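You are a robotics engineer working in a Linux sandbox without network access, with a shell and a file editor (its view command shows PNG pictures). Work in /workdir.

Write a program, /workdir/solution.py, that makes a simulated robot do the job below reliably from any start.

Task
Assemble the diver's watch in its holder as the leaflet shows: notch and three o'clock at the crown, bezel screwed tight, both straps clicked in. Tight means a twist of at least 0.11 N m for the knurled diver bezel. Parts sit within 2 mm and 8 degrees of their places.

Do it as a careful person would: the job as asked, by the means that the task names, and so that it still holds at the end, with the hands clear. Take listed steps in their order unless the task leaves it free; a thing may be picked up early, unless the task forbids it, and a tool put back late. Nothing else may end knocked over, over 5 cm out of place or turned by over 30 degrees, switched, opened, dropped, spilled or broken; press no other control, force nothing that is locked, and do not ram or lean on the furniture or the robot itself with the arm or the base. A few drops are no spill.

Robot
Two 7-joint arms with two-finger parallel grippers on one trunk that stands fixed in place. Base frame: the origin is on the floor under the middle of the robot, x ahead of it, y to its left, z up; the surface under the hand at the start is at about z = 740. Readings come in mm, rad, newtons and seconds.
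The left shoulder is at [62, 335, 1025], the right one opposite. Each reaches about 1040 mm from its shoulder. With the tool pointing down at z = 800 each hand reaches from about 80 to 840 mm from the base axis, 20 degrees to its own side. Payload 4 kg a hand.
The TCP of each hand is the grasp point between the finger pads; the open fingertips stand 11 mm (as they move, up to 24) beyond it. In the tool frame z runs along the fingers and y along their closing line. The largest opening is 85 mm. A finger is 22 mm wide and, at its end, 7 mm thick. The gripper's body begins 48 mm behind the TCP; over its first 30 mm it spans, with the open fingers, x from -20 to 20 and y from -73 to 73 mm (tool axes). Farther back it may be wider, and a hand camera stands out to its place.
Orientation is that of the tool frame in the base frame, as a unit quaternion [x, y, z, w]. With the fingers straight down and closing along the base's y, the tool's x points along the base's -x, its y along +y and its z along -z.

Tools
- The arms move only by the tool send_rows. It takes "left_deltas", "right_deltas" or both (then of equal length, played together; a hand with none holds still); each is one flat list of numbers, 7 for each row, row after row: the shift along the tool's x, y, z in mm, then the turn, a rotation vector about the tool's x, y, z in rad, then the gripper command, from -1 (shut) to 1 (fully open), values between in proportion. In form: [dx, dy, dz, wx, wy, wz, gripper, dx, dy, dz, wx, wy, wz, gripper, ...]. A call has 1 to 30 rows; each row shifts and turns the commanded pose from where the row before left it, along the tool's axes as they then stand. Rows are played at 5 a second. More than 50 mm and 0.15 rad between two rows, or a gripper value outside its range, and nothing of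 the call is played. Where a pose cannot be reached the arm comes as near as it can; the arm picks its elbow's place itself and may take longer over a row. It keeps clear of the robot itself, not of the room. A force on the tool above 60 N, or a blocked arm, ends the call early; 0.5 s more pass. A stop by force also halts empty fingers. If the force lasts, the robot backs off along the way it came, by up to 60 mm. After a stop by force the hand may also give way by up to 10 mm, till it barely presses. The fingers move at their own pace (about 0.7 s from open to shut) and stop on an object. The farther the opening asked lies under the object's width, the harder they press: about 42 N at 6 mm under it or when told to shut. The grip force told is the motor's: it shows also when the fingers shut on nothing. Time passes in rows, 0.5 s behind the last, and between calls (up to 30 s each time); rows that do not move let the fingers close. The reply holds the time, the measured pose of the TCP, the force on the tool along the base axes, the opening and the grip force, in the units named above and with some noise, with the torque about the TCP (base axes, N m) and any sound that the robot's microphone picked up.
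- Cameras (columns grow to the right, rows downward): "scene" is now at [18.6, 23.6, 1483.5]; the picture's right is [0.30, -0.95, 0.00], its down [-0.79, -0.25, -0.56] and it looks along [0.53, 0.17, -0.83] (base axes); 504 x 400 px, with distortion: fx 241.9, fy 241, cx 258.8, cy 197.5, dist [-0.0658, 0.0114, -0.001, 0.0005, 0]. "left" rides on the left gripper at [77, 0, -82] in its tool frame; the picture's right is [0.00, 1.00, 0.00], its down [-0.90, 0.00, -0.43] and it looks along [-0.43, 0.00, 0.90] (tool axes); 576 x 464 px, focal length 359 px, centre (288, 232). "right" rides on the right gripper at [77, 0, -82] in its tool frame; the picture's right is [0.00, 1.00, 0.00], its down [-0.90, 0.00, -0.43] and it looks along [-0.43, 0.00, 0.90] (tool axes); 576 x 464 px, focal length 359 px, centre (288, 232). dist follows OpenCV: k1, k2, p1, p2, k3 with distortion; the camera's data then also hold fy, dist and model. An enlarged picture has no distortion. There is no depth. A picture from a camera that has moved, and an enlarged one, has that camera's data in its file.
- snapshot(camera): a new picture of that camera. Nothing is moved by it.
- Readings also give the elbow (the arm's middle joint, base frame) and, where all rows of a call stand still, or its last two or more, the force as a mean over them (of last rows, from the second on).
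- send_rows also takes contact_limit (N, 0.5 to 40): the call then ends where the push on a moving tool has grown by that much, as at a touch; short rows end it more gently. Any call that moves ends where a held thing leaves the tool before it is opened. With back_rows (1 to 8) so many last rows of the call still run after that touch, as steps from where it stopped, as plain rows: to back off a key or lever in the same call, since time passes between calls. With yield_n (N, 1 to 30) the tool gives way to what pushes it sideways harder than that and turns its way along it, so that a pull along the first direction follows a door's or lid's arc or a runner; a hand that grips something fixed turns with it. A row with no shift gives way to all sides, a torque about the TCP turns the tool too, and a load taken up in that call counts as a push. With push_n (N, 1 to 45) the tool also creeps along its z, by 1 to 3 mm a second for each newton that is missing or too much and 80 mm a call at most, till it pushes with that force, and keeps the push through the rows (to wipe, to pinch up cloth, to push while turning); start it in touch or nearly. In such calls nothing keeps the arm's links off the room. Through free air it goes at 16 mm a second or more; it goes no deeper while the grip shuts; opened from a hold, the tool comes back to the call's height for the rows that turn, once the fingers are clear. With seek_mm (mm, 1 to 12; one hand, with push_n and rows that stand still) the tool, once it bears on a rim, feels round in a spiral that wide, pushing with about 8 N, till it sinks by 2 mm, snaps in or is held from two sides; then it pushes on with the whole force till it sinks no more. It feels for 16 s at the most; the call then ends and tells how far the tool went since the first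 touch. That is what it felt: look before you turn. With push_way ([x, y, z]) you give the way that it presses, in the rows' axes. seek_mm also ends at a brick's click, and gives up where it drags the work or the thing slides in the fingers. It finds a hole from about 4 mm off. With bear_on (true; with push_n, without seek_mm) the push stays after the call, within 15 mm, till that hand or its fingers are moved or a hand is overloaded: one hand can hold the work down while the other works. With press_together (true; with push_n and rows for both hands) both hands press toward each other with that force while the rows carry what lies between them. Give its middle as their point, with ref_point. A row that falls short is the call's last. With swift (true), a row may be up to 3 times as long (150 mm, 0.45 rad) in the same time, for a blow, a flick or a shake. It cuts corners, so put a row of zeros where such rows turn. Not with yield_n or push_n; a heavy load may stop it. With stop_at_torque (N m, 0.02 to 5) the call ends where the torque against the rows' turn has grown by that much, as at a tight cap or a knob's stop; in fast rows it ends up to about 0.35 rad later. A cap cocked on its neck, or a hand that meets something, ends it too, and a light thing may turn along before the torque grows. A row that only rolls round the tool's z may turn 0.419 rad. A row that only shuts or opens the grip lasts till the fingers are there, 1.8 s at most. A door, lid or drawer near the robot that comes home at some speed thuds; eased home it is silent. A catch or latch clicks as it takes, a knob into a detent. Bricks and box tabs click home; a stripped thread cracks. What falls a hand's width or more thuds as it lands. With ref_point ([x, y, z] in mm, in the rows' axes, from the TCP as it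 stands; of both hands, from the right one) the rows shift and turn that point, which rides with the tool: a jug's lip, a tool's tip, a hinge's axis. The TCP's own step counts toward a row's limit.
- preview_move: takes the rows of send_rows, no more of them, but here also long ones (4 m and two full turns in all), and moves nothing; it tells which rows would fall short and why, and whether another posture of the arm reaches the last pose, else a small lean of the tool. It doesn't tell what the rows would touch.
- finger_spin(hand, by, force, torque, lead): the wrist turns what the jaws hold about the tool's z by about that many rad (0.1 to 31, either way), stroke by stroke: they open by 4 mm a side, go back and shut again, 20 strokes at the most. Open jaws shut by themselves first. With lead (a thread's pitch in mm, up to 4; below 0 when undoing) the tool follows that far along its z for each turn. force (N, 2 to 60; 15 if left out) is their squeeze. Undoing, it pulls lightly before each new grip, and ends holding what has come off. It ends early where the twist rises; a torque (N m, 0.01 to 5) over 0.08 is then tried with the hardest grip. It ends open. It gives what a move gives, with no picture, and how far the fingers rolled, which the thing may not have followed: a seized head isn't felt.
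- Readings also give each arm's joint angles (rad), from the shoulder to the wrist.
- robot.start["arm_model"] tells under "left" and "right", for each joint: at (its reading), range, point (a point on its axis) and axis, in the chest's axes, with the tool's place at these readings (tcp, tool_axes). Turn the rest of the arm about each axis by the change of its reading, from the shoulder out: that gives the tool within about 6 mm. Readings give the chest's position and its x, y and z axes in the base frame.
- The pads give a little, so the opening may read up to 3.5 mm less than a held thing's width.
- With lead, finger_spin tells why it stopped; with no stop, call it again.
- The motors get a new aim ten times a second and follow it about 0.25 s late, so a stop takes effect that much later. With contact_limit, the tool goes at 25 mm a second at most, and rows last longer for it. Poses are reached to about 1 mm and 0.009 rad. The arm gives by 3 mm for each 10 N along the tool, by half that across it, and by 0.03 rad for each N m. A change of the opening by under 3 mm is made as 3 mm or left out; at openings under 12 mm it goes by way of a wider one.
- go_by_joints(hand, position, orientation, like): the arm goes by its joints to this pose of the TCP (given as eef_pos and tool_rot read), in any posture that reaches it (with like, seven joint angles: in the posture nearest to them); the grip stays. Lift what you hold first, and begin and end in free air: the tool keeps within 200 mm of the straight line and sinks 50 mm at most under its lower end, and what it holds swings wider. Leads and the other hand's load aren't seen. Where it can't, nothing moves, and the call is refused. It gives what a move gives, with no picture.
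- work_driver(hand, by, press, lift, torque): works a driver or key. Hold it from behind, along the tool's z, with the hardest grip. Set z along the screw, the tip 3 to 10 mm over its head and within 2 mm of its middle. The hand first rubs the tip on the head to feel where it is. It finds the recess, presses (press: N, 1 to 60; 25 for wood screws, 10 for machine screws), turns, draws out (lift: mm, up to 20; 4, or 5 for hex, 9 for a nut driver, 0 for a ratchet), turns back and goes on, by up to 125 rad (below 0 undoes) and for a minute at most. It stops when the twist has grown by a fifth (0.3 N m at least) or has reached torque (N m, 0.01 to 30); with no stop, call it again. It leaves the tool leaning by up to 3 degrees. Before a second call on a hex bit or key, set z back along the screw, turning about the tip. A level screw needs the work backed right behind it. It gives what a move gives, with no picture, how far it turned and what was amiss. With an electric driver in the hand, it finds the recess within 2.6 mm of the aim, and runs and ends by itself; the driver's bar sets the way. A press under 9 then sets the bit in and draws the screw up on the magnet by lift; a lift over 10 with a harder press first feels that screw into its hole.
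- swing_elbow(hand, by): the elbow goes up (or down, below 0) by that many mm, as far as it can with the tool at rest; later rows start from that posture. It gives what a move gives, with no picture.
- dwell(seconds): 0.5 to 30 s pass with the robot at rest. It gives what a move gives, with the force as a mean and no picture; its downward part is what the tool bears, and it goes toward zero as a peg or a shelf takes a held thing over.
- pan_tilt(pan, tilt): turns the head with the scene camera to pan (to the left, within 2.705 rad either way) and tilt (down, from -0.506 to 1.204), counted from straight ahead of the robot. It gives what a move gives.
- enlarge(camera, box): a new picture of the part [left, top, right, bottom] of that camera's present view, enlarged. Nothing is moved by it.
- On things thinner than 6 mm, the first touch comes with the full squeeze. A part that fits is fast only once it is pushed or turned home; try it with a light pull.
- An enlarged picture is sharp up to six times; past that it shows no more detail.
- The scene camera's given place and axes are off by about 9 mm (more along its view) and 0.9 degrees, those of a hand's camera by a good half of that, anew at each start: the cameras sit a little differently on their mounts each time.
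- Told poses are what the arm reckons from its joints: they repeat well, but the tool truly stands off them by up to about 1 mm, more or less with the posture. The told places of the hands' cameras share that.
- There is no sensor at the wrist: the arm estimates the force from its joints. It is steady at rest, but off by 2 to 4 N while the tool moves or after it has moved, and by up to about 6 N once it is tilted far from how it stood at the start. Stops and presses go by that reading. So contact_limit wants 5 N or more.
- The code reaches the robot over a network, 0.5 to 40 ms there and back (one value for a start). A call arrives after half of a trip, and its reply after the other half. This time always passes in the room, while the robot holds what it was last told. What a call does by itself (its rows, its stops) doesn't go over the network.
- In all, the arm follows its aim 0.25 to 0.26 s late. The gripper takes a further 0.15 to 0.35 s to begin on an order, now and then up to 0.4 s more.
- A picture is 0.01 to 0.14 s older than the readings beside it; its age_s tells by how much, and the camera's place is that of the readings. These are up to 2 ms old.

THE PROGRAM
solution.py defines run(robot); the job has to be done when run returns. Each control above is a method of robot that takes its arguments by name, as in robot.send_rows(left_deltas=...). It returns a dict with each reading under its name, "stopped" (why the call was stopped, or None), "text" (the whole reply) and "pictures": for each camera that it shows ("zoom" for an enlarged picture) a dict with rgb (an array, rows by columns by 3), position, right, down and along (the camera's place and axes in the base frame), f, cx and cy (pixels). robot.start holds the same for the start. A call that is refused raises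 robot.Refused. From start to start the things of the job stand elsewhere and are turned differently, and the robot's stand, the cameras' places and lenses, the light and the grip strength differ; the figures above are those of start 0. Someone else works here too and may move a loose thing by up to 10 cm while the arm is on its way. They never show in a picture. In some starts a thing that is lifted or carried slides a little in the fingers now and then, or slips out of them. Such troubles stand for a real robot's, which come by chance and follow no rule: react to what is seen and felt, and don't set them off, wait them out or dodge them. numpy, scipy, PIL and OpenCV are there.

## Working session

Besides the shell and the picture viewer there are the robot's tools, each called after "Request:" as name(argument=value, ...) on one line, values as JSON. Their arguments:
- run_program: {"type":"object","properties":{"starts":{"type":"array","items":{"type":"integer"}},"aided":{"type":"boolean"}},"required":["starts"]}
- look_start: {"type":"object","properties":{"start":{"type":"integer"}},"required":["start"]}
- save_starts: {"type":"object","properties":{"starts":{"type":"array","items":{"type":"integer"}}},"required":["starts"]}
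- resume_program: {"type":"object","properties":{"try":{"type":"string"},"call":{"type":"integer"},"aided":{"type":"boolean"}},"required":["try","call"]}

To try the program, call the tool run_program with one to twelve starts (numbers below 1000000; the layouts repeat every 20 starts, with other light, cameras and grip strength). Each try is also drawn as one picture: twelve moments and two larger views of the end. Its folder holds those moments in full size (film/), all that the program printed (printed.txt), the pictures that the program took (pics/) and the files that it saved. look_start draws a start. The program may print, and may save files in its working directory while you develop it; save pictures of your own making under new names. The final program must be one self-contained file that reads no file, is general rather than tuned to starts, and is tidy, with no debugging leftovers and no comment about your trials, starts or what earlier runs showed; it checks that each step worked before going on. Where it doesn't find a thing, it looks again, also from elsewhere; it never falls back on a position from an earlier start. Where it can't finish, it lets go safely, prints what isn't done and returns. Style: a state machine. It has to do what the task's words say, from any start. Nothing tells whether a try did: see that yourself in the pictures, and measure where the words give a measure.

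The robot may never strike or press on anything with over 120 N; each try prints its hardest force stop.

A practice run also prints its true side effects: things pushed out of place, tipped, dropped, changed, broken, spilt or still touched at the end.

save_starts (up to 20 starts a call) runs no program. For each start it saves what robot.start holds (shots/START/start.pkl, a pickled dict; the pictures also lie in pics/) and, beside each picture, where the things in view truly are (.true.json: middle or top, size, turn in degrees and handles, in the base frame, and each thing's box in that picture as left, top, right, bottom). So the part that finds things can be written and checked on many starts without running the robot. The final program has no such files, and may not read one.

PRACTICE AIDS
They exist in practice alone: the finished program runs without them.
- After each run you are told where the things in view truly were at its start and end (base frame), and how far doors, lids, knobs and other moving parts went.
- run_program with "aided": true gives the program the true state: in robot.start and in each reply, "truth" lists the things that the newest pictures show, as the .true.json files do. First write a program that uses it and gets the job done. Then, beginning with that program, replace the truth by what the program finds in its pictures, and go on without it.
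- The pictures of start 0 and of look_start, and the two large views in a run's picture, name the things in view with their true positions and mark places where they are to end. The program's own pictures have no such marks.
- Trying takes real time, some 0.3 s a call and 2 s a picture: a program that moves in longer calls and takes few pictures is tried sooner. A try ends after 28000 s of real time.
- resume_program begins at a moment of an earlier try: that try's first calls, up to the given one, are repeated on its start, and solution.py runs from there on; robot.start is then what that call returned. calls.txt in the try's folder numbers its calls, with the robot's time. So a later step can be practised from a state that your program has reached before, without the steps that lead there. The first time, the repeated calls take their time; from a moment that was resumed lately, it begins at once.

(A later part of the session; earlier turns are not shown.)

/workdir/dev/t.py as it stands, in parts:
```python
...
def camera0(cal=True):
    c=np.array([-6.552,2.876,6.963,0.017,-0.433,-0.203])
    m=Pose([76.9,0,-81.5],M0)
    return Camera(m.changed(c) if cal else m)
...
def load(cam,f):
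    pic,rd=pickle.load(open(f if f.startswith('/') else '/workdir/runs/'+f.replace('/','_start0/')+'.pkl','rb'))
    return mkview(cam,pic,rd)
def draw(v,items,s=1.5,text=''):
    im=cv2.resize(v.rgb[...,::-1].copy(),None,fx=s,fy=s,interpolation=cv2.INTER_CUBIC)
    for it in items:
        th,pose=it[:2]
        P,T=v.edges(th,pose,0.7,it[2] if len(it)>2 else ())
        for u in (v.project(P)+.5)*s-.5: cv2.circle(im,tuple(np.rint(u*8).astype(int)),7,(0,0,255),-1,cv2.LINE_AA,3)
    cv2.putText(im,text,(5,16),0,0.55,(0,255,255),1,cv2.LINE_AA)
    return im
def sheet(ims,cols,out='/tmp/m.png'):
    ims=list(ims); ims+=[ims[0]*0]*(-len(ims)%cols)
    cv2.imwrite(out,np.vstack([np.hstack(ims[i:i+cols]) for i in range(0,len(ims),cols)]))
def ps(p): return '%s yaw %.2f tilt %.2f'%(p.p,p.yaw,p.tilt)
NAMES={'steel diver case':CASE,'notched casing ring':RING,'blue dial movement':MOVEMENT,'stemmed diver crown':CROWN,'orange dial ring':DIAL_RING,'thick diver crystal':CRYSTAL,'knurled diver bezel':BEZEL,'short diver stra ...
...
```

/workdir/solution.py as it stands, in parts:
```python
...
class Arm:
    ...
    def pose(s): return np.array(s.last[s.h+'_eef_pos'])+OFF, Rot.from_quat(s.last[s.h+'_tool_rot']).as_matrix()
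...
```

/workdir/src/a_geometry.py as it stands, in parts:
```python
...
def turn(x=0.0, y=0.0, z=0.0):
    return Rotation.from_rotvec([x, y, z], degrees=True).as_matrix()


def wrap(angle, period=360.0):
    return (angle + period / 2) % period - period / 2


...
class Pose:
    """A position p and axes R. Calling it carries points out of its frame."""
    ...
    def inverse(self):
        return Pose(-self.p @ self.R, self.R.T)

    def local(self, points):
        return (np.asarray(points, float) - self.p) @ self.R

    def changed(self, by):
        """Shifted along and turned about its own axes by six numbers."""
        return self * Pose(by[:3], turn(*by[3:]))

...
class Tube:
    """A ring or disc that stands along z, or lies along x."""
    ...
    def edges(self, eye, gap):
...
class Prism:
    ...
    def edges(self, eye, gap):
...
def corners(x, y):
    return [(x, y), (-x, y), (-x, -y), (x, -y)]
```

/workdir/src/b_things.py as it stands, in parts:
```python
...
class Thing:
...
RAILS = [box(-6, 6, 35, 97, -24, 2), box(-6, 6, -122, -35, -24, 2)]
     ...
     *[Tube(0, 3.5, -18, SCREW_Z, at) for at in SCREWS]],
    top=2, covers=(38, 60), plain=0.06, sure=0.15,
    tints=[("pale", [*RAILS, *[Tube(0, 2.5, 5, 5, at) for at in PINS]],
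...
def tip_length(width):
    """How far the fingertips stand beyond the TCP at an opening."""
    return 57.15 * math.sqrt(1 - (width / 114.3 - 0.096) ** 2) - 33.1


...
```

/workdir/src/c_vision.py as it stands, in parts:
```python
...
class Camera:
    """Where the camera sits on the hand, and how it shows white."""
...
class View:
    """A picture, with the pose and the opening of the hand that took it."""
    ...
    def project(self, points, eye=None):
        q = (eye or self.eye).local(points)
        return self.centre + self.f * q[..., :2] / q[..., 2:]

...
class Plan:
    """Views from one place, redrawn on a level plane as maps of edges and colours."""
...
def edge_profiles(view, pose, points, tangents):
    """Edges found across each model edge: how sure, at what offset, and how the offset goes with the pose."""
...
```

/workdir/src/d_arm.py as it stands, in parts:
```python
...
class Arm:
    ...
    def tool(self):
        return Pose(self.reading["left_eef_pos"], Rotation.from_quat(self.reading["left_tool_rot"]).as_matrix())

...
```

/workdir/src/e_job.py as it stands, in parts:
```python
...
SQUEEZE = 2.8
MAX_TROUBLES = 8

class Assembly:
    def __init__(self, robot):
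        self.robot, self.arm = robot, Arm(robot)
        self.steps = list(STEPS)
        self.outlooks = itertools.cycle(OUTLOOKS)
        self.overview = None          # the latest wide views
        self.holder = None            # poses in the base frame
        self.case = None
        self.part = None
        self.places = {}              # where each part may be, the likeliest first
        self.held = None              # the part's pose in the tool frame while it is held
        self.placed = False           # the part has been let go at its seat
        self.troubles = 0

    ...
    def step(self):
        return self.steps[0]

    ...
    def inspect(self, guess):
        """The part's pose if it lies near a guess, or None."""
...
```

```bash
cd /workdir; cat > src/z_debug.py <<'E'


# ======== development only ========
import pickle as _pk, time as _time, traceback as _tb
np.set_printoptions(suppress=True, precision=2, linewidth=200)
_D = dict(job=None, n=0, views=0, state="", log=open("log.txt", "w"), truth={})
def _log(*a):
    print(*a, file=_D["log"], flush=True)
def _ps(p): return "%s yaw %.1f tilt %.1f" % (p.p, p.yaw, p.tilt)
def _rel(p):
    j = _D["job"]
    return _ps(j.holder.inverse() * p) if j and j.holder else _ps(p)
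_call = Arm.call
def _dcall(self, control, **k):
    r = _call(self, control, **k); _D["n"] += 1
    extra = [x for x in r["text"].splitlines() if x.startswith(("heard", "stopped"))]
    if extra: _log("      !", _D["n"], control, [x[:110] for x in extra])
    if control == "send_rows" and _D["state"] in ("CLICK", "TIGHTEN", "SLIDE_IN", "LAY_ON", "CENTRE") and _D["job"].holder:
        h = _D["job"].holder
        _log("      .", _D["n"], "tips", h.local(self.tips), "b %.1f" % wrap(self.tool.yaw - h.yaw), "F", self.force @ h.R, "Mz", self.twist, "w", self.width, self.reading["left_grip_force"])
    for t in r.get("truth", []):
        if any(w in t["name"] for w in ("diver", "casing", "dial movement", "orange dial", "parts board")):
            v = (t["centre"], t["yaw"], t["tilt"], t["foot_top_z"])
            if _D["truth"].get(t["name"]) != v:
                _D["truth"][t["name"]] = v; _log("      T", t["name"], *v)
    return r
Arm.call = _dcall
_picture = Arm.picture
def _dpicture(self, *a):
    v = _picture(self, *a); _D["views"] += 1; v.id = _D["views"]
    j = _D["job"]; P = lambda p: None if p is None else (p.p, p.R)
    _pk.dump(dict(rgb=v.rgb, f=v.f, centre=v.centre, tool=P(v.tool), width=v.width, mount=P(v.camera.mount), white=v.camera.white,
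                  state=_D["state"], step=len(STEPS) - len(j.steps), holder=P(j.holder), case=P(j.case), held=P(j.held), part=P(j.part), truth=dict(_D["truth"])),
             open("v%03d.pkl" % v.id, "wb"))
    return v
Arm.picture = _dpicture
_fit = fit
def fit(views, thing, pose, doubt, others=(), about=None):
    p, met = _fit(views, thing, pose, doubt, others, about)
    d = (about or pose).inverse() * p * pose.inverse() * (about or pose)
    _log("    fit", thing.name, [v.id for v in views], _rel(p), "met %.2f" % met, "moved", d.p, Rotation.from_matrix(d.R).as_rotvec(degrees=True))
    _pk.dump((thing.name, [v.id for v in views], (p.p, p.R), met, (pose.p, pose.R), doubt, [(t.name, (q.p, q.R)) for t, q in others], about and (about.p, about.R), _D["state"]), open("fits.pkl", "ab"))
    return p, met
_search = search
def search(view, thing, guess, span, swing):
    p, s = _search(view, thing, guess, span, swing)
    _log("    search", thing.name, view.id, _rel(p), "score %.2f" % s)
    return p, s
_calibrate = calibrate
def calibrate(camera, told, holder, sightings):
    h, miss = _calibrate(camera, told, holder, sightings)
    d = told.inverse() * camera.mount
    _log("    cal", d.p, Rotation.from_matrix(d.R).as_rotvec(degrees=True), _ps(h), "miss %.2f" % miss)
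    return h, miss
_survey = survey
def survey(views, things, middle, taken):
    r = _survey(views, things, middle, taken)
    for t, ps_ in r.items(): _log("    survey", t.name, [(*np.round(p.p[:2]).tolist(), round(p.yaw)) for p in ps_])
    return r
_land = Arm.land
def _dland(self, goal, *a, **k):
    n = _D["n"]
    try: _land(self, goal, *a, **k)
    finally:
        t = [0, 0, tip_length(self.width)]
        _log("    land", _D["n"] - n, self.tool(t) - goal(t), "F", self.force)
Arm.land = _dland
def _wrap(name):
    f = getattr(Assembly, name.lower())
    def g(self):
        _D["job"], _D["state"] = self, name
        _log("%s %s  call %d t %.0f cpu %.0f w %.1f/%.1f" % (name, self.step.thing.name if self.steps else "", _D["n"], self.arm.reading["time_s"], _time.process_time(), self.arm.width, self.arm.reading["left_grip_force"]),
             ("holder " + _ps(self.holder)) if name == "FIND" and len(self.steps) == 9 else "")
        try: return f(self)
        except Exception as e:
            _log("  TROUBLE", repr(e)); raise
    setattr(Assembly, name.lower(), g)
for _s in State:
    if hasattr(Assembly, _s.name.lower()): _wrap(_s.name)
E
cat > dev/build.sh <<'E'
#!/bin/bash
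cd /workdir
if [ "$1" = final ]; then cat src/[a-e]_*.py > solution.py; else cat src/[a-e]_*.py src/z_debug.py > solution.py; fi
python3 -m py_compile solution.py && wc -l solution.py
E
chmod +x dev/build.sh; dev/build.sh
```

```text
1250 solution.py
```

Request:
run_program(starts=[0], aided=true)

```text
start 0: the program ran to its end; ended at 309 s after 195 calls; force stops 0; side effects: none; picture: runs/027_start0/film.png
truly, at the start (base frame, mm): steel diver case middle [610.0, 238.0, 765.0], turned -101.0 degrees; notched casing ring middle [586.0, 318.0, 761.0], turned -101.0 degrees; blue dial movement middle [518.0, 255.0, 763.0], turned -101.0 degrees; stemmed diver crown middle [607.0, 64.0, 763.0], turned -99.0 degrees; orange dial ring middle [478.0, 338.0, 760.0], turned -101.0 degrees; knurled diver bezel middle [595.0, -12.0, 763.0], turned -99.0 degrees; short diver strap middle [470.0, 81.0, 762.0], turned -99.0 degrees; long diver strap middle [456.0, 10.0, 761.0], turned -99.0 degrees; case parts board middle [530.0, 290.0, 750.0], turned -101.0 degrees; strap parts board middle [507.0, 38.0, 752.0], turned -99.0 degrees; clock battery middle [407.0, -227.0, 761.0], turned -90.0 degrees; blue dial pan middle [570.0, -330.0, 760.0], turned -90.0 degrees; rubber shaft washer middle [407.0, -305.0, 760.0], turned -90.0 degrees; dial rest middle [570.0, -330.0, 746.0], turned -90.0 degrees; leaflet middle [833.0, 199.0, 873.0], turned -95.0 degrees; washer board middle [407.0, -315.0, 750.0], turned -90.0 degrees
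truly, at the end (base frame, mm): steel diver case middle [610.0, 238.0, 765.0], turned -101.0 degrees; notched casing ring middle [586.0, 318.0, 761.0], turned -101.0 degrees; blue dial movement middle [518.0, 255.0, 763.0], turned -101.0 degrees; orange dial ring middle [478.0, 338.0, 760.0], turned -101.0 degrees; knurled diver bezel middle [595.0, -12.0, 763.0], turned -99.0 degrees; short diver strap middle [470.0, 81.0, 762.0], turned -99.0 degrees; long diver strap middle [456.0, 10.0, 761.0], turned -99.0 degrees; blue dial pan middle [570.0, -330.0, 760.0], turned -90.0 degrees; dial rest middle [570.0, -330.0, 746.0], turned -90.0 degrees; brass shaft washer middle [407.0, -360.0, 760.0], turned -90.0 degrees; rubber shaft washer middle [407.0, -305.0, 760.0], turned -90.0 degrees; knurled shaft nut middle [407.0, -415.0, 762.0], turned -90.0 degrees; washer board middle [407.0, -315.0, 750.0], turned -90.0 degrees; clock battery middle [407.0, -227.0, 761.0], turned -90.0 degrees; strap parts board middle [507.0, 38.0, 752.0], turned -99.0 degrees; case parts board middle [530.0, 290.0, 750.0], turned -101.0 degrees
CALIBRATE, case: the fingers met nothing
CALIBRATE, case: the views of the holder do not agree
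FIND_HOLDER, case: stopped in row 12 (left hand): the arm was blocked (upper arm on something outside); the commanded pose is now the measured one
CALIBRATE, case: the fingers met nothing
CALIBRATE, case: the views of the holder do not agree
CALIBRATE, case: the views of the holder do not agree
CALIBRATE, case: the views of the holder do not agree
FIND_HOLDER, case: stopped in row 13 (left hand): the arm was blocked (upper arm on something outside); the commanded pose is now the measured one
CALIBRATE, case: the views of the holder do not agree
Not done: case, casing ring, movement, crown, dial ring, crystal, bezel, short strap, long strap
```

```bash
cd /workdir; head -90 runs/027_start0/log.txt | cut -c1-200
```

```text
FIND_HOLDER case  call 0 t 0 cpu 0 w 85.3/0.0 
      T steel diver case [610.0, 238.0, 765.0] -101.0 0 [759.0, 770.0]
      T notched casing ring [586.0, 318.0, 761.0] -101.0 0 [759.0, 764.0]
      T blue dial movement [518.0, 255.0, 763.0] -101.0 0 [759.0, 766.0]
      T stemmed diver crown [607.0, 64.0, 763.0] -99.0 0 [759.0, 767.0]
      T orange dial ring [478.0, 338.0, 760.0] -101.0 0 [759.0, 761.0]
      T knurled diver bezel [595.0, -12.0, 763.0] -99.0 0 [759.0, 766.0]
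      T short diver strap [470.0, 81.0, 762.0] -99.0 0 [759.0, 764.0]
      T long diver strap [456.0, 10.0, 761.0] -99.0 0 [759.0, 763.0]
      T case parts board [530.0, 290.0, 750.0] -101.0 0 [740.0, 761.0]
      T thick diver crystal [430.0, 272.0, 761.0] -101.0 0 [759.0, 762.0]
    survey holder [(523.0, 144.0, -92), (722.0, -34.0, 180), (729.0, 118.0, -4)]
CALIBRATE case  call 8 t 7 cpu 2 w 85.3/0.0 
      T strap parts board [507.0, 38.0, 752.0] -99.0 0 [740.0, 765.0]
    search holder 7 [-5.05 -2.75 -8.  ] yaw 3.0 tilt 0.0 score 0.10
    search holder 7 [-3.4  -0.98  0.  ] yaw 3.0 tilt 0.0 score 0.16
    search holder 7 [-2.6   0.77  8.  ] yaw 3.0 tilt 0.0 score 0.30
    fit holder [7] [-2.53 -2.01 -5.12] yaw 1.9 tilt 1.7 met 0.20 moved [2.56 0.6  2.88] [-1.27 -1.13 -1.07]
    fit holder [7] [-3.02  1.94  8.58] yaw 1.9 tilt 1.2 met 0.38 moved [0.53 2.89 8.58] [ 0.75  0.9  -1.11]
    fit holder [7] [-2.92  2.73 11.2 ] yaw 2.0 tilt 0.5 met 0.38 moved [-0.22  1.98  3.2 ] [-0.04 -0.47 -1.02]
    cal [ 0.03 -1.7   4.13] [-0.68  0.81  0.26] [522.8  144.24 766.94] yaw -90.0 tilt 0.0 miss 0.01
    search holder 8 [ 1.71 -1.72 -8.  ] yaw -0.0 tilt 0.0 score 0.10
    search holder 8 [-0.   -0.86  0.  ] yaw -0.0 tilt 0.0 score 0.20
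    search holder 8 [-2.57  0.86  8.  ] yaw -0.0 tilt 0.0 score 0.14
    fit holder [8] [ 0.79 -0.63 -3.3 ] yaw -0.2 tilt 1.8 met 0.43 moved [-0.92  1.08  4.7 ] [-1.2  -1.3  -0.17]
    fit holder [8] [ 0.78 -0.63 -3.29] yaw -0.2 tilt 1.8 met 0.43 moved [ 0.78  0.23 -3.29] [-1.21 -1.3  -0.17]
    fit holder [8] [ 0.76 -0.62 -3.27] yaw -0.2 tilt 1.8 met 0.44 moved [  3.33  -1.48 -11.27] [-1.22 -1.32 -0.17]
    cal [-0.01 -2.51 -5.61] [ 0.16  0.83 -0.14] [529.56 144.16 773.47] yaw -89.6 tilt 0.0 miss 0.20
    search holder 9 [-17.14   0.96  -8.  ] yaw -0.0 tilt 0.0 score 0.17
    search holder 9 [-20.57   0.98   0.  ] yaw -0.0 tilt 0.0 score 0.18
    search holder 9 [-22.28   0.14   8.  ] yaw -0.0 tilt 0.0 score 0.10
    fit holder [9] [-19.42   1.19  -3.01] yaw -0.1 tilt 1.0 met 0.39 moved [-2.28  0.23  4.98] [ 0.96 -0.3  -0.06]
    fit holder [9] [-19.43   1.2   -2.98] yaw -0.1 tilt 1.0 met 0.39 moved [ 1.13  0.21 -2.98] [ 0.94 -0.31 -0.07]
    fit holder [9] [-20.43   1.04  -0.22] yaw -0.3 tilt 0.8 met 0.36 moved [ 1.86  0.91 -8.22] [ 0.08 -0.82 -0.3 ]
    cal [ -9.41  30.37 -52.77] [ 0.12  0.39 -0.25] [519.84 154.68 829.39] yaw -89.7 tilt 0.0 miss 0.18
    search holder 10 [ 0.    0.86 -0.  ] yaw -0.0 tilt 0.0 score 0.29
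    fit holder [10] [ 0.69  0.53 -4.39] yaw 0.1 tilt 0.4 met 0.48 moved [ 0.68 -0.33 -4.39] [0.4  0.   0.07]
    cal [  -7.67   65.28 -127.72] [ 0.04 -0.15 -0.32] [519.65 154.46 910.32] yaw -89.8 tilt 0.0 miss 0.09
    search holder 11 [-0.86  0.   -0.  ] yaw -0.0 tilt 0.0 score 0.36
    fit holder [11] [-1.08 -0.42 -1.58] yaw -0.0 tilt 0.6 met 0.40 moved [-0.22 -0.42 -1.58] [ 0.38  0.48 -0.04]
    cal [  -8.48   69.05 -135.39] [ 0.15  0.01 -0.43] [519.28 154.74 918.06] yaw -89.7 tilt 0.0 miss 0.08
    search holder 12 [0.86 0.85 0.  ] yaw 0.0 tilt 0.0 score 0.27
    fit holder [12] [1.08 1.74 5.67] yaw 0.1 tilt 1.1 met 0.41 moved [0.22 0.88 5.67] [-0.91  0.64  0.07]
    cal [  -6.28   70.4  -137.61] [ 0.12 -0.57  0.04] [519.92 154.84 922.63] yaw -90.3 tilt 0.0 miss 0.14
    search holder 13 [0. 0. 0.] yaw 0.0 tilt 0.0 score 0.42
    fit holder [13] [0.81 0.45 2.81] yaw -0.3 tilt 1.6 met 0.43 moved [0.81 0.45 2.81] [ 1.31  0.84 -0.31]
    cal [  -5.48   74.32 -144.28] [ 0.24 -0.62 -0.25] [520.1  154.6  930.99] yaw -90.1 tilt 0.0 miss 0.17
  TROUBLE Trouble('the fingers met nothing')
FIND_HOLDER case  call 41 t 56 cpu 11 w 0.0/33.8 
    survey holder [(187.0, -207.0, 180), (187.0, 269.0, 0), (183.0, -29.0, 4)]
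CALIBRATE case  call 48 t 60 cpu 13 w 85.3/0.1 
    search holder 20 [ -0.86 -18.86  -8.  ] yaw 0.0 tilt 0.0 score 0.01
    search holder 20 [ -9.43 -19.71   0.  ] yaw 3.0 tilt 0.0 score 0.01
    search holder 20 [-10.29 -19.71   8.  ] yaw 3.0 tilt 0.0 score 0.01
    fit holder [20] [ -1.06 -19.    -4.52] yaw -0.0 tilt 0.2 met 0.09 moved [-0.2  -0.14  3.48] [-0.2   0.12 -0.01]
    fit holder [20] [-10.65 -19.45   2.52] yaw 1.6 tilt 0.2 met 0.06 moved [-1.2   0.33  2.52] [ 0.12  0.1  -1.41]
    fit holder [20] [-10.89 -19.32   6.79] yaw 0.1 tilt 2.1 met 0.08 moved [-0.58  0.43 -1.21] [-0.3   2.12 -2.85]
    search holder 21 [24.86  0.   -8.  ] yaw 3.0 tilt 0.0 score 0.02
    search holder 21 [13.71  1.71  0.  ] yaw 0.0 tilt 0.0 score 0.01
    search holder 21 [24.86 -1.71  8.  ] yaw 0.0 tilt 0.0 score 0.01
    fit holder [21] [ 26.1    0.64 -14.35] yaw 3.1 tilt 0.5 met 0.06 moved [ 1.27  0.57 -6.35] [-0.07 -0.51  0.12]
    fit holder [21] [14.37  1.35 -6.11] yaw -0.0 tilt 0.3 met 0.13 moved [ 0.66 -0.37 -6.11] [ 0.13 -0.28 -0.01]
    fit holder [21] [26.68 -1.69  2.86] yaw -0.0 tilt 0.5 met 0.12 moved [ 1.82  0.02 -5.14] [ 0.13 -0.45 -0.02]
    search holder 22 [24.  0. -8.] yaw 0.0 tilt 0.0 score 0.02
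    search holder 22 [24.  0.  0.] yaw 0.0 tilt 0.0 score 0.02
    search holder 22 [23.14  1.71  8.  ] yaw 0.0 tilt 0.0 score 0.02
    fit holder [22] [24.03 -0.72 -5.96] yaw -0.1 tilt 0.5 met 0.07 moved [ 0.03 -0.72  2.04] [ 0.13  0.46 -0.13]
    fit holder [22] [23.84  0.24 -3.14] yaw -0.1 tilt 0.1 met 0.06 moved [-0.16  0.24 -3.14] [ 0.1   0.02 -0.14]
    fit holder [22] [22.72  0.76 12.05] yaw -0.1 tilt 0.1 met 0.06 moved [-0.42 -0.95  4.05] [ 0.07 -0.01 -0.13]
    search holder 23 [11.14 -0.86 -8.  ] yaw 0.0 tilt 0.0 score 0.00
    search holder 23 [-1.71 -0.86  0.  ] yaw 0.0 tilt 0.0 score 0.00
    search holder 23 [-2.57  0.    8.  ] yaw 0.0 tilt 0.0 score 0.00
    fit holder [23] [11.28 -1.2  -7.16] yaw -0.1 tilt 1.6 met 0.19 moved [ 0.14 -0.35  0.84] [ 0.26 -1.55 -0.05]
    fit holder [23] [-1.63 -2.23 -2.68] yaw -0.1 tilt 0.9 met 0.10 moved [ 0.08 -1.37 -2.68] [-0.02  0.86 -0.05]
    fit holder [23] [-2.01 -0.58  7.49] yaw -0.1 tilt 0.8 met 0.10 moved [ 0.56 -0.58 -0.51] [-0.08  0.78 -0.11]
    cal [ -0.16   3.31 -11.03] [0.46 0.79 0.24] [ 190.86 -197.4   602.81] yaw -179.9 tilt 0.0 miss 0.01
    search holder 24 [-16.3  -9.4  -8. ] yaw 0.0 tilt 0.0 score 0.03
    search holder 24 [-15.44  -5.11   0.  ] yaw -3.0 tilt 0.0 score 0.03
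    search holder 24 [-14.57  -0.83   8.  ] yaw -3.0 tilt 0.0 score 0.03
    fit holder [24] [-17.12 -10.49  -5.98] yaw 0.1 tilt 0.7 met 0.09 moved [-0.81 -1.09  2.02] [-0.04 -0.67  0.09]
    fit holder [24] [-16.89  -6.44  -4.62] yaw 0.1 tilt 0.4 met 0.10 moved [-1.38 -1.4  -4.62] [ 0.3  -0.32  3.09]
    fit holder [24] [-15.65   0.86   9.8 ] yaw 0.1 tilt 0.3 met 0.09 moved [-1.16  1.63  1.8 ] [-0.32  0.01  3.12]
    search holder 25 [-16.3   -6.83  -8.  ] yaw -3.0 tilt 0.0 score 0.03
    search holder 25 [-16.3   -5.11   0.  ] yaw -3.0 tilt 0.0 score 0.03
    search holder 25 [-15.43  -0.83   8.  ] yaw -3.0 tilt 0.0 score 0.02
    fit holder [25] [-17.2   -6.06  -6.74] yaw 0.0 tilt 0.4 met 0.10 moved [-0.94  0.72  1.26] [0.36 0.13 3.  ]
    fit holder [25] [-17.25  -6.29  -4.9 ] yaw 0.0 tilt 0.4 met 0.10 moved [-0.89 -1.23 -4.9 ] [-0.12 -0.37  3.03]
    fit holder [25] [-16.84  -0.62   8.35] yaw -0.0 tilt 0.1 met 0.09 moved [-1.42  0.13  0.35] [0.09 0.03 2.98]
    search holder 26 [-16.3   -6.83  -8.  ] yaw -3.0 tilt 0.0 score 0.03
    search holder 26 [-16.3   -5.11   0.  ] yaw -3.0 tilt 0.0 score 0.03
```

View /workdir/runs/027_start0/film.png

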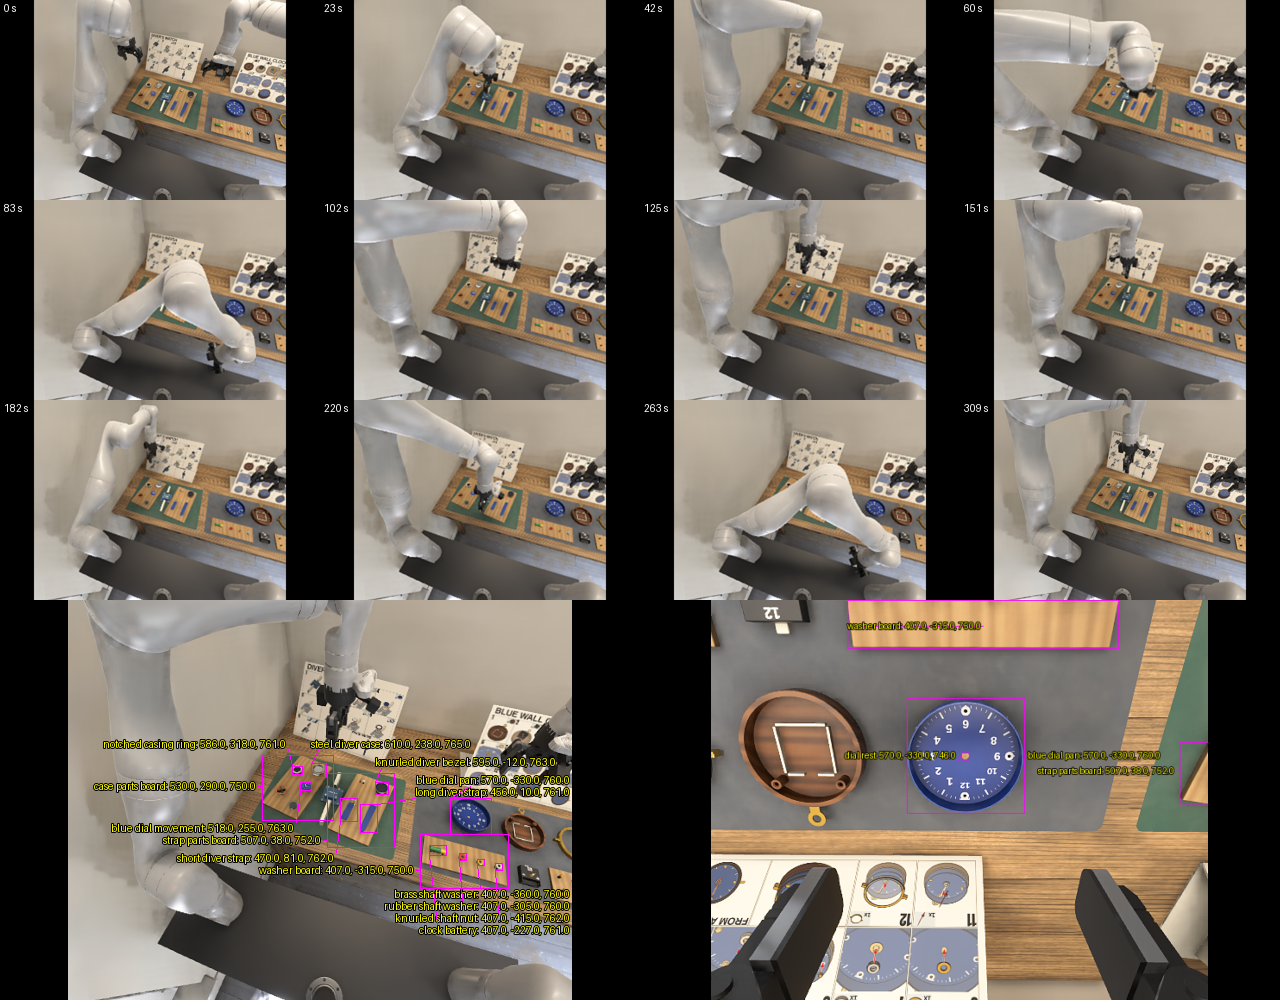

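```bash
cd /workdir; cat >> dev/t.py <<'E'
PP=lambda x: None if x is None else Pose(*x)
def lv(run,i,cam=None):
    d=pickle.load(open(glob.glob(f'/workdir/runs/{run}*/v{i:03d}.pkl')[0],'rb'))
    if cam is None:
        cam=Camera(PP(d['mount'])); cam.white=d['white']
    v=View(cam,dict(rgb=d['rgb'],f=d['f'],cx=d['centre'][0]+.5,cy=d['centre'][1]+.5),PP(d['tool']),d['width']); v.d=d; v.id=i
    return v
def fits(run):
    out=[]
    with open(glob.glob(f'/workdir/runs/{run}*/fits.pkl')[0],'rb') as f:
        while True:
            try: out.append(pickle.load(f))
            except EOFError: return out
BY={t.name:t for t in (HOLDER,*NAMES.values())}
E
cat > /tmp/t3.py <<'E'
exec(open('/workdir/dev/t.py').read())
cam=camera0(); H=Pose([519.85,154.85,764.1],turn(z=-90))
ims=[]
for i in (7,8,9,12):
    v=lv('027',i,cam); ims.append(draw(v,[(HOLDER,H)],1.5,str(i)))
sheet(ims,2)
E
python3 /tmp/t3.py
```

```text
(no output)
```

View /tmp/m.png

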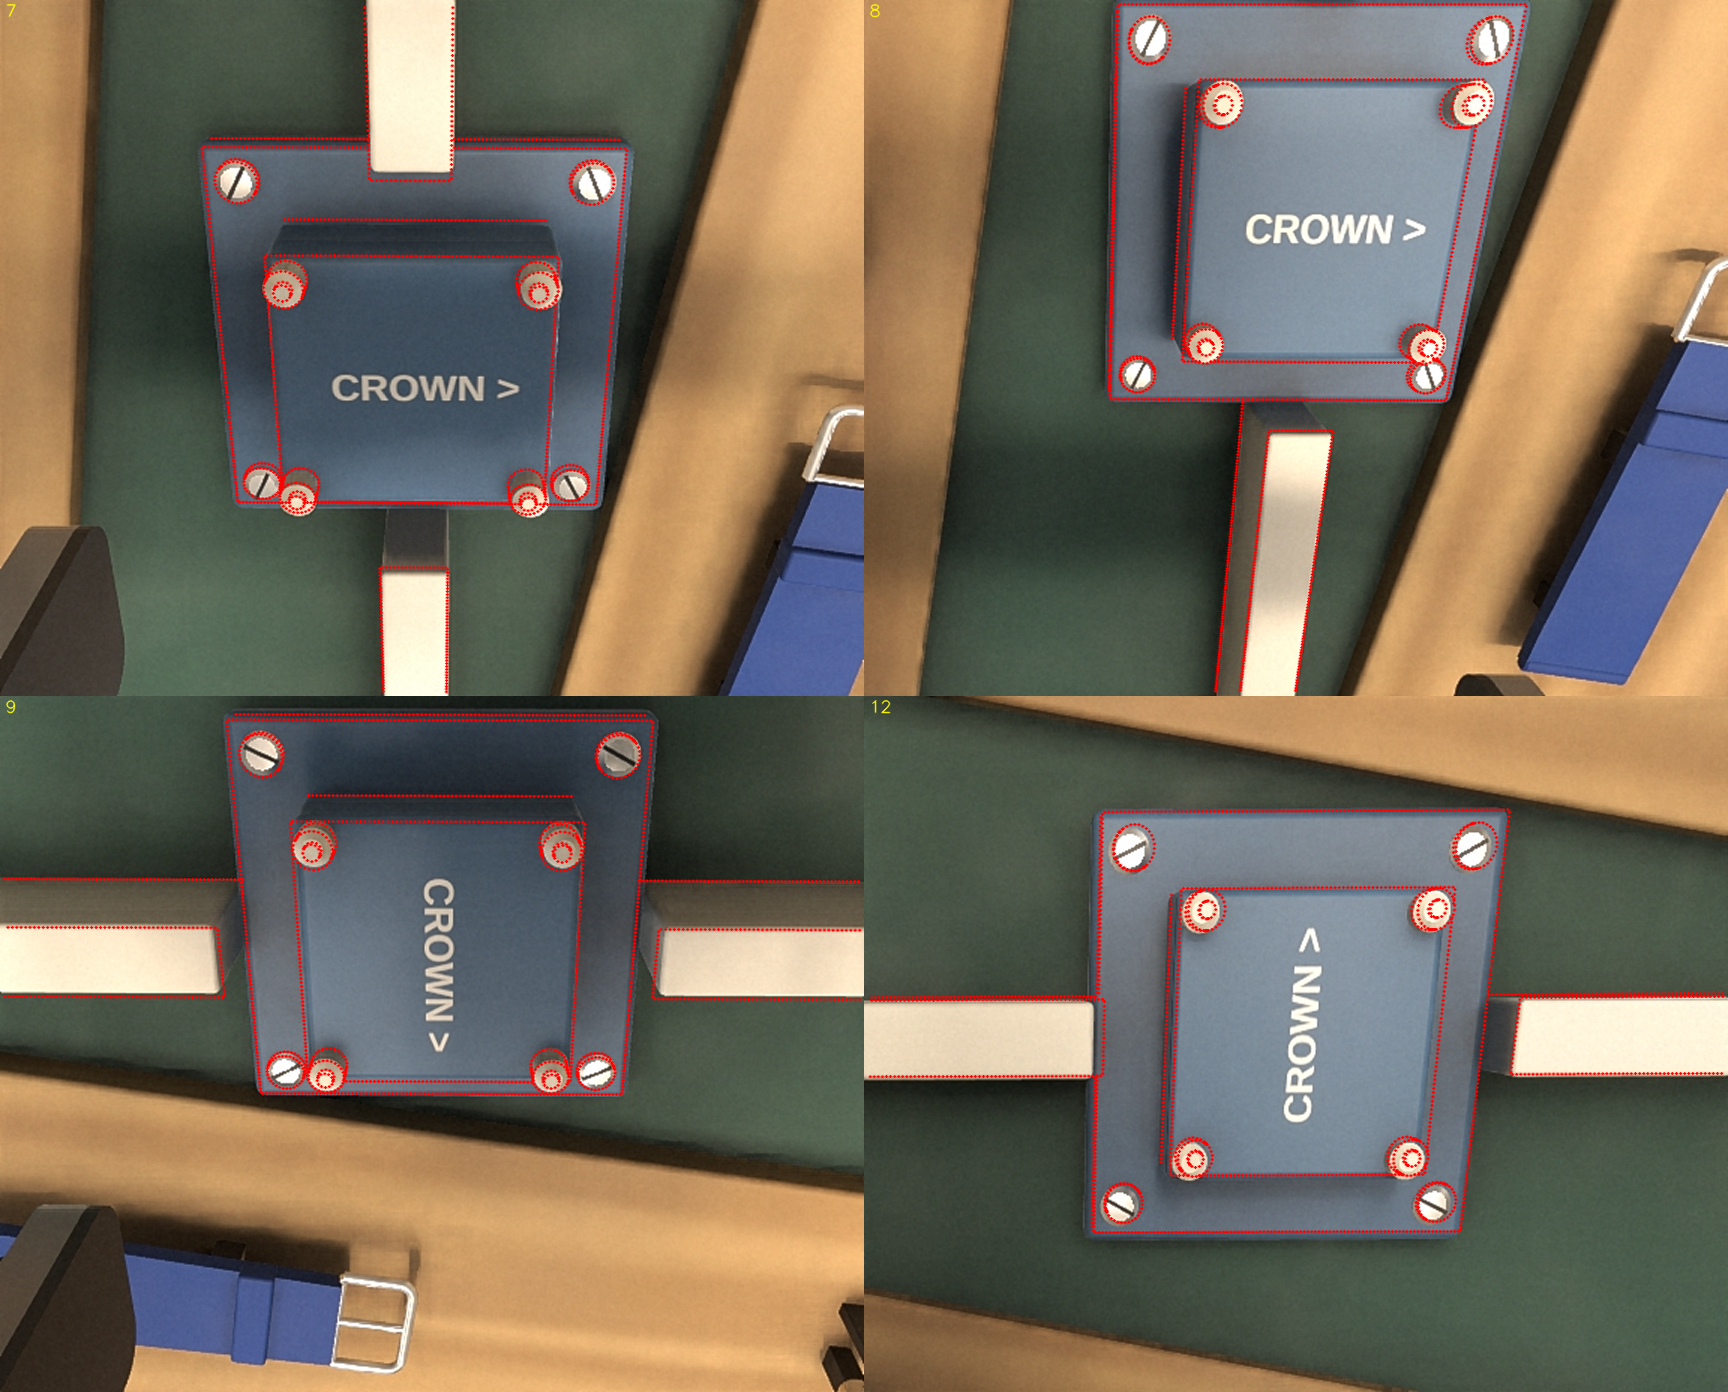

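```bash
cd /workdir; cat >> dev/t.py <<'E'
def escore(groups,thing,sig=0.15):
    tot=n=0
    for g in groups:
        vs,pose=g[:2]
        for v in vs:
            P,T=v.edges(thing,pose,0.7,g[2] if len(g)>2 else ())
            if len(P)==0: continue
            s,o,_=edge_profiles(v,pose,P,T); tot+=(s*np.exp(-0.5*(o/sig)**2)).max(1).sum(); n+=len(P)
    return tot/n
def tune(make,par,groups,rounds=2,doubt=(.5,.5,.5,.3,.3,1),steps=(-.6,-.3,-.12,.12,.3,.6),fixed=()):
    for r in range(rounds):
        th=make(**par)
        for g in groups: g[1]=fit(g[0],th,g[1],doubt,g[2] if len(g)>2 else ())[0]
        best=escore(groups,th)
        for k in par:
            if k in fixed: continue
            x0=par[k]
            for d in steps:
                q=dict(par); q[k]=round(x0+d/(r+1)**.5,2); s=escore(groups,make(**q))
                if s>best: best,par=s,q
        print(r,'%.3f'%best,par,[ps(g[1]) for g in groups[:2]],flush=True)
    return par
E
cat > /tmp/t4.py <<'E'
exec(open('/workdir/dev/t.py').read())
cam=camera0(); H=Pose([519.85,154.85,764.1],turn(z=-90))
vs=[lv('027',i,cam) for i in (7,8,9,12)]+[load(cam,f'007/holz_{b}_{i}') for b,i in ((180,0),(270,1),(90,2),(20,3),(270,0))]
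def make(a=22.4,az=0,b=-18.5,p=35.4,pz=-18.2,pb=-24,rw=5.9,r0=35.8,rz=2,pr=3,pt=4.6,tr=1.3,tz=6,sr=3.5,sz=-16.8,s2=2.3,s2z=-16.2,px=19.28,py=18.75,sx=29.5):
    return replace(HOLDER,solids=[box(-a,a,-a,a,b,az),box(-p,p,-p,p,pb,pz),box(-rw,rw,r0,97,-24,rz),box(-rw,rw,-122,-r0,-24,rz),
      *[Tube(0,pr,0,pt,at) for at in corners(px,py)],*[Tube(0,tr,tz,tz,at) for at in corners(px,py)],*[Tube(0,sr,sz,sz,at) for at in corners(sx,sx)],*[Tube(0,s2,s2z,s2z,at) for at in corners(sx,sx)]])
import inspect
par={k:v.default for k,v in inspect.signature(make).parameters.items()}
g=[[vs,H]]
par=tune(make,par,g,rounds=2,doubt=(.5,.5,.01,.01,.01,1),steps=(-.5,-.2,.2,.5))
sheet([draw(v,[(make(**par),g[0][1])],1.5) for v in vs[:4]],2)
E
time python3 /tmp/t4.py
```

```text
0 0.357 {'a': 22.4, 'az': -0.2, 'b': -18.3, 'p': 35.6, 'pz': -17.7, 'pb': -23.8, 'rw': 5.9, 'r0': 36.0, 'rz': 1.8, 'pr': 3, 'pt': 4.8, 'tr': 1.5, 'tz': 6.2, 'sr': 3.5, 'sz': -16.8, 's2': 2.5, 's2z': -15.7, 'px': 19.28, 'py': 18.95, 'sx': 29.5} ['[520.02 155.12 764.1 ] yaw -89.75 tilt 0.01']
1 0.408 {'a': 22.26, 'az': -0.2, 'b': -18.3, 'p': 35.74, 'pz': -17.7, 'pb': -24.15, 'rw': 5.9, 'r0': 36.0, 'rz': 1.45, 'pr': 3, 'pt': 4.8, 'tr': 1.5, 'tz': 6.2, 'sr': 3.64, 'sz': -16.45, 's2': 2.64, 's2z': -15.7, 'px': 19.42, 'py': 18.95, 'sx': 29.5} ['[520.03 154.94 764.11] yaw -89.92 tilt 0.01']
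real	1m33.875s
user	1m33.895s
sys	0m1.201s
```

```bash
cd /workdir; python3 - <<'E'
p='/workdir/src/b_things.py'; s=open(p).read()
old=s[s.index("RAILS = "):s.index("    top=2, covers=(38, 60)")]
new='''RAILS = [box(-5.9, 5.9, 36, 97, -24, 1.6), box(-5.9, 5.9, -122, -36, -24, 1.6)]
PINS = corners(19.4, 18.95)
SCREWS = corners(29.5, 29.5)
HOLDER = Thing(
    "holder",
    [box(-22.25, 22.25, -22.25, 22.25, -18.2, -0.2), box(-35.75, 35.75, -35.75, 35.75, -24, -17.8), *RAILS,
     *[Tube(0, radius, low, high, at) for at in PINS for radius, low, high in ((3, 0, 4.8), (1.5, 6.2, 6.2))],
     *[Tube(0, radius, z, z, at) for at in SCREWS for radius, z in ((3.65, -16.5), (2.65, -15.7))]],
'''
s=s.replace(old,new)
open(p,'w').write(s)
p='/workdir/src/c_vision.py'; s=open(p).read()
old=s[s.index("def calibrate("):]
new='''def calibrate(camera, told, holder, sightings):
    """The camera's mount and the holder's pose that explain best where the holder showed in each view.

    Level views cannot tell the holder's height from the camera's, so the holder keeps its height.
    """
    marks = np.array([(*at, 5) for at in PINS] + [(*at, -16) for at in SCREWS])
    doubt = np.array([6, 6, 6, 0.6, 0.6, 0.6, 30, 30, 0, 0, 0, 10])

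    def misses(x):
        mount, points = told.changed((x * doubt)[:6]), holder.changed((x * doubt)[6:])(marks)
        return np.concatenate([(view.project(points, view.tool * mount) - view.project(seen(marks), eye)).ravel()
                               * eye.local(points)[:, 2].repeat(2) / view.f / 0.15
                               for view, eye, seen in sightings] + [x])

    best = least_squares(misses, np.zeros(12), loss="soft_l1")
    camera.mount = told.changed((best.x * doubt)[:6])
    return holder.changed((best.x * doubt)[6:]), 0.15 * np.abs(best.fun[:-12]).mean()


'''
s=s.replace(old,new)
open(p,'w').write(s)
p='/workdir/src/z_debug.py'; s=open(p).read()
s=s.replace('''    for t in r.get("truth", []):''','''    if "left_elbow" in r and r["left_elbow"][1] > _D.get("elbow", 300) + 10:
        _D["elbow"] = r["left_elbow"][1]; _log("      elbow", r["left_elbow"], self.tool.p, r["left_joint angles"])
    for t in r.get("truth", []):''')
open(p,'w').write(s)
E
cat > /tmp/t5.py <<'E'
exec(open('/workdir/dev/t.py').read())
H=Pose([519.85,154.85,764.1],turn(z=-90)); told=camera0(False).mount
for name,mk in (('027',lambda cam:[lv('027',i,cam) for i in range(7,14)]),('007a',lambda cam:[load(cam,f'007/holz_{b}_{i}') for b in (180,270,90) for i in (0,1,2)]),('007b',lambda cam:[load(cam,f'007/holz_{b}_{i}') for b in (180,270,90) for i in (3,4,5)])):
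    cam=camera0(); S=[]
    for v in mk(cam):
        seen,met=fit([v],HOLDER,H,(2,2,5,1,1,2)); S.append((v,v.eye,seen)); print('   ',ps(H.inverse()*seen),'%.2f'%met)
    h,miss=calibrate(cam,told,H,S); d=told.inverse()*cam.mount
    print(name,d.p,Rotation.from_matrix(d.R).as_rotvec(degrees=True),ps(h),miss)
E
time python3 /tmp/t5.py
```

```text
    [0.29 0.35 0.94] yaw -0.02 tilt 0.30 0.53
    [0.08 0.29 0.19] yaw 0.13 tilt 0.33 0.54
    [-0.27  0.11 -0.17] yaw -0.04 tilt 0.10 0.60
    [ 0.13 -0.28 -0.16] yaw 0.01 tilt 0.10 0.56
    [-0.7   0.64  0.27] yaw 0.03 tilt 0.24 0.56
    [-0.54  0.71 -0.46] yaw 0.01 tilt 0.30 0.51
    [-0.53  0.71  0.  ] yaw -0.02 tilt 0.23 0.58
027 [-7.52  3.45  7.31] [ 0.21 -0.19 -0.06] [519.95 155.01 764.1 ] yaw -90.02 tilt 0.00 0.12073306321595405
    [-0.08  0.45  0.45] yaw -0.01 tilt 0.32 0.64
    [-0.04  0.3   0.28] yaw 0.02 tilt 0.28 0.66
    [-0.08  0.02 -0.47] yaw -0.06 tilt 0.35 0.68
    [0.02 0.23 0.09] yaw -0.07 tilt 0.31 0.66
    [ 0.03  0.13 -0.01] yaw -0.07 tilt 0.23 0.69
    [-0.07 -0.32 -0.97] yaw -0.10 tilt 0.25 0.59
    [ 0.03 -0.14  0.26] yaw -0.06 tilt 0.16 0.55
    [-0.4  -0.07  0.52] yaw -0.03 tilt 0.19 0.60
    [-0.08  0.05 -0.21] yaw -0.00 tilt 0.28 0.61
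007a [-5.97  3.81  7.18] [ 0.34 -0.6  -0.39] [519.92 154.93 764.1 ] yaw -89.91 tilt 0.00 0.11408344810371031
    [ 0.27 -0.06 -0.4 ] yaw -0.02 tilt 0.25 0.65
    [-0.22  0.57  0.23] yaw 0.02 tilt 0.17 0.70
    [0.06 0.2  0.61] yaw -0.05 tilt 0.25 0.65
    [0.04 0.45 0.01] yaw -0.05 tilt 0.19 0.66
    [-0.25  0.3  -0.17] yaw -0.07 tilt 0.32 0.61
    [-0.01  0.15  0.11] yaw -0.07 tilt 0.10 0.69
    [ 0.04 -0.06 -0.09] yaw -0.04 tilt 0.23 0.59
    [-0.27 -0.14  0.1 ] yaw -0.13 tilt 0.44 0.54
    [-0.23 -0.12  0.36] yaw -0.05 tilt 0.31 0.56
007b [-6.3   3.43  7.06] [ 0.21 -0.47 -0.18] [519.92 154.84 764.1 ] yaw -90.08 tilt 0.00 0.10376005832759734
real	0m7.463s
user	0m12.398s
sys	0m0.264s
```

```bash
cd /workdir; python3 - <<'E'
p='/workdir/src/b_things.py'; s=open(p).read()
s=s.replace("plain=0.06, sure=0.15","plain=0.08, sure=0.25")
open(p,'w').write(s)
p='/workdir/src/e_job.py'; s=open(p).read()
s=s.replace("        self.holder = None\n        self.look_round","        self.holder, self.arm.camera.mount = None, self.arm.told_mount\n        self.look_round")
s=s.replace("MAX_TROUBLES = 8","MAX_TROUBLES = 3")
open(p,'w').write(s)
p='/workdir/src/z_debug.py'; s=open(p).read()
s=s.replace('''_survey = survey
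''','''_pose_at = Plan.pose_at
def _dpose_at(self, thing, scores, yaws):
    p = _pose_at(self, thing, scores, yaws); p.score = float(scores.max()); return p
Plan.pose_at = _dpose_at
_survey = survey
''').replace("round(p.yaw)) for p in ps_]","round(p.yaw), round(p.score, 2)) for p in ps_]")
open(p,'w').write(s)
E
dev/build.sh
```

```text
1258 solution.py
```

Request:
run_program(starts=[0], aided=true)

```text
start 0: the program ran to its end; ended at 203 s after 151 calls; force stops 0; side effects: none; picture: runs/028_start0/film.png
truly, at the start (base frame, mm): steel diver case middle [610.0, 238.0, 765.0], turned -101.0 degrees; notched casing ring middle [586.0, 318.0, 761.0], turned -101.0 degrees; blue dial movement middle [518.0, 255.0, 763.0], turned -101.0 degrees; stemmed diver crown middle [607.0, 64.0, 763.0], turned -99.0 degrees; orange dial ring middle [478.0, 338.0, 760.0], turned -101.0 degrees; knurled diver bezel middle [595.0, -12.0, 763.0], turned -99.0 degrees; short diver strap middle [470.0, 81.0, 762.0], turned -99.0 degrees; long diver strap middle [456.0, 10.0, 761.0], turned -99.0 degrees; case parts board middle [530.0, 290.0, 750.0], turned -101.0 degrees; strap parts board middle [507.0, 38.0, 752.0], turned -99.0 degrees; clock battery middle [407.0, -227.0, 761.0], turned -90.0 degrees; blue dial pan middle [570.0, -330.0, 760.0], turned -90.0 degrees; rubber shaft washer middle [407.0, -305.0, 760.0], turned -90.0 degrees; dial rest middle [570.0, -330.0, 746.0], turned -90.0 degrees; leaflet middle [833.0, 199.0, 873.0], turned -95.0 degrees; washer board middle [407.0, -315.0, 750.0], turned -90.0 degrees
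truly, at the end (base frame, mm): steel diver case middle [519.0, 155.0, 770.0], turned 92.0 degrees; notched casing ring middle [519.0, 155.0, 768.0], turned -88.0 degrees; blue dial movement middle [519.0, 155.0, 770.0], turned -86.0 degrees; orange dial ring middle [478.0, 338.0, 760.0], turned -101.0 degrees; knurled diver bezel middle [595.0, -12.0, 763.0], turned -99.0 degrees; short diver strap middle [470.0, 81.0, 762.0], turned -99.0 degrees; long diver strap middle [456.0, 10.0, 761.0], turned -99.0 degrees; strap parts board middle [507.0, 38.0, 752.0], turned -99.0 degrees; case parts board middle [530.0, 290.0, 750.0], turned -101.0 degrees; blue dial pan middle [570.0, -330.0, 760.0], turned -90.0 degrees; dial rest middle [570.0, -330.0, 746.0], turned -90.0 degrees; brass shaft washer middle [407.0, -360.0, 760.0], turned -90.0 degrees; rubber shaft washer middle [407.0, -305.0, 760.0], turned -90.0 degrees; knurled shaft nut middle [407.0, -415.0, 762.0], turned -90.0 degrees; washer board middle [407.0, -315.0, 750.0], turned -90.0 degrees; clock battery middle [407.0, -227.0, 761.0], turned -90.0 degrees
CHECK, movement: it is not at its seat
PICK, movement: the fingers did not get hold of it
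PICK, movement: the hand does not get to its place
FIND, movement: stopped in row 4 (left hand): the held thing left the tool; the commanded pose is now the measured one
Not done: movement, crown, dial ring, crystal, bezel, short strap, long strap
```

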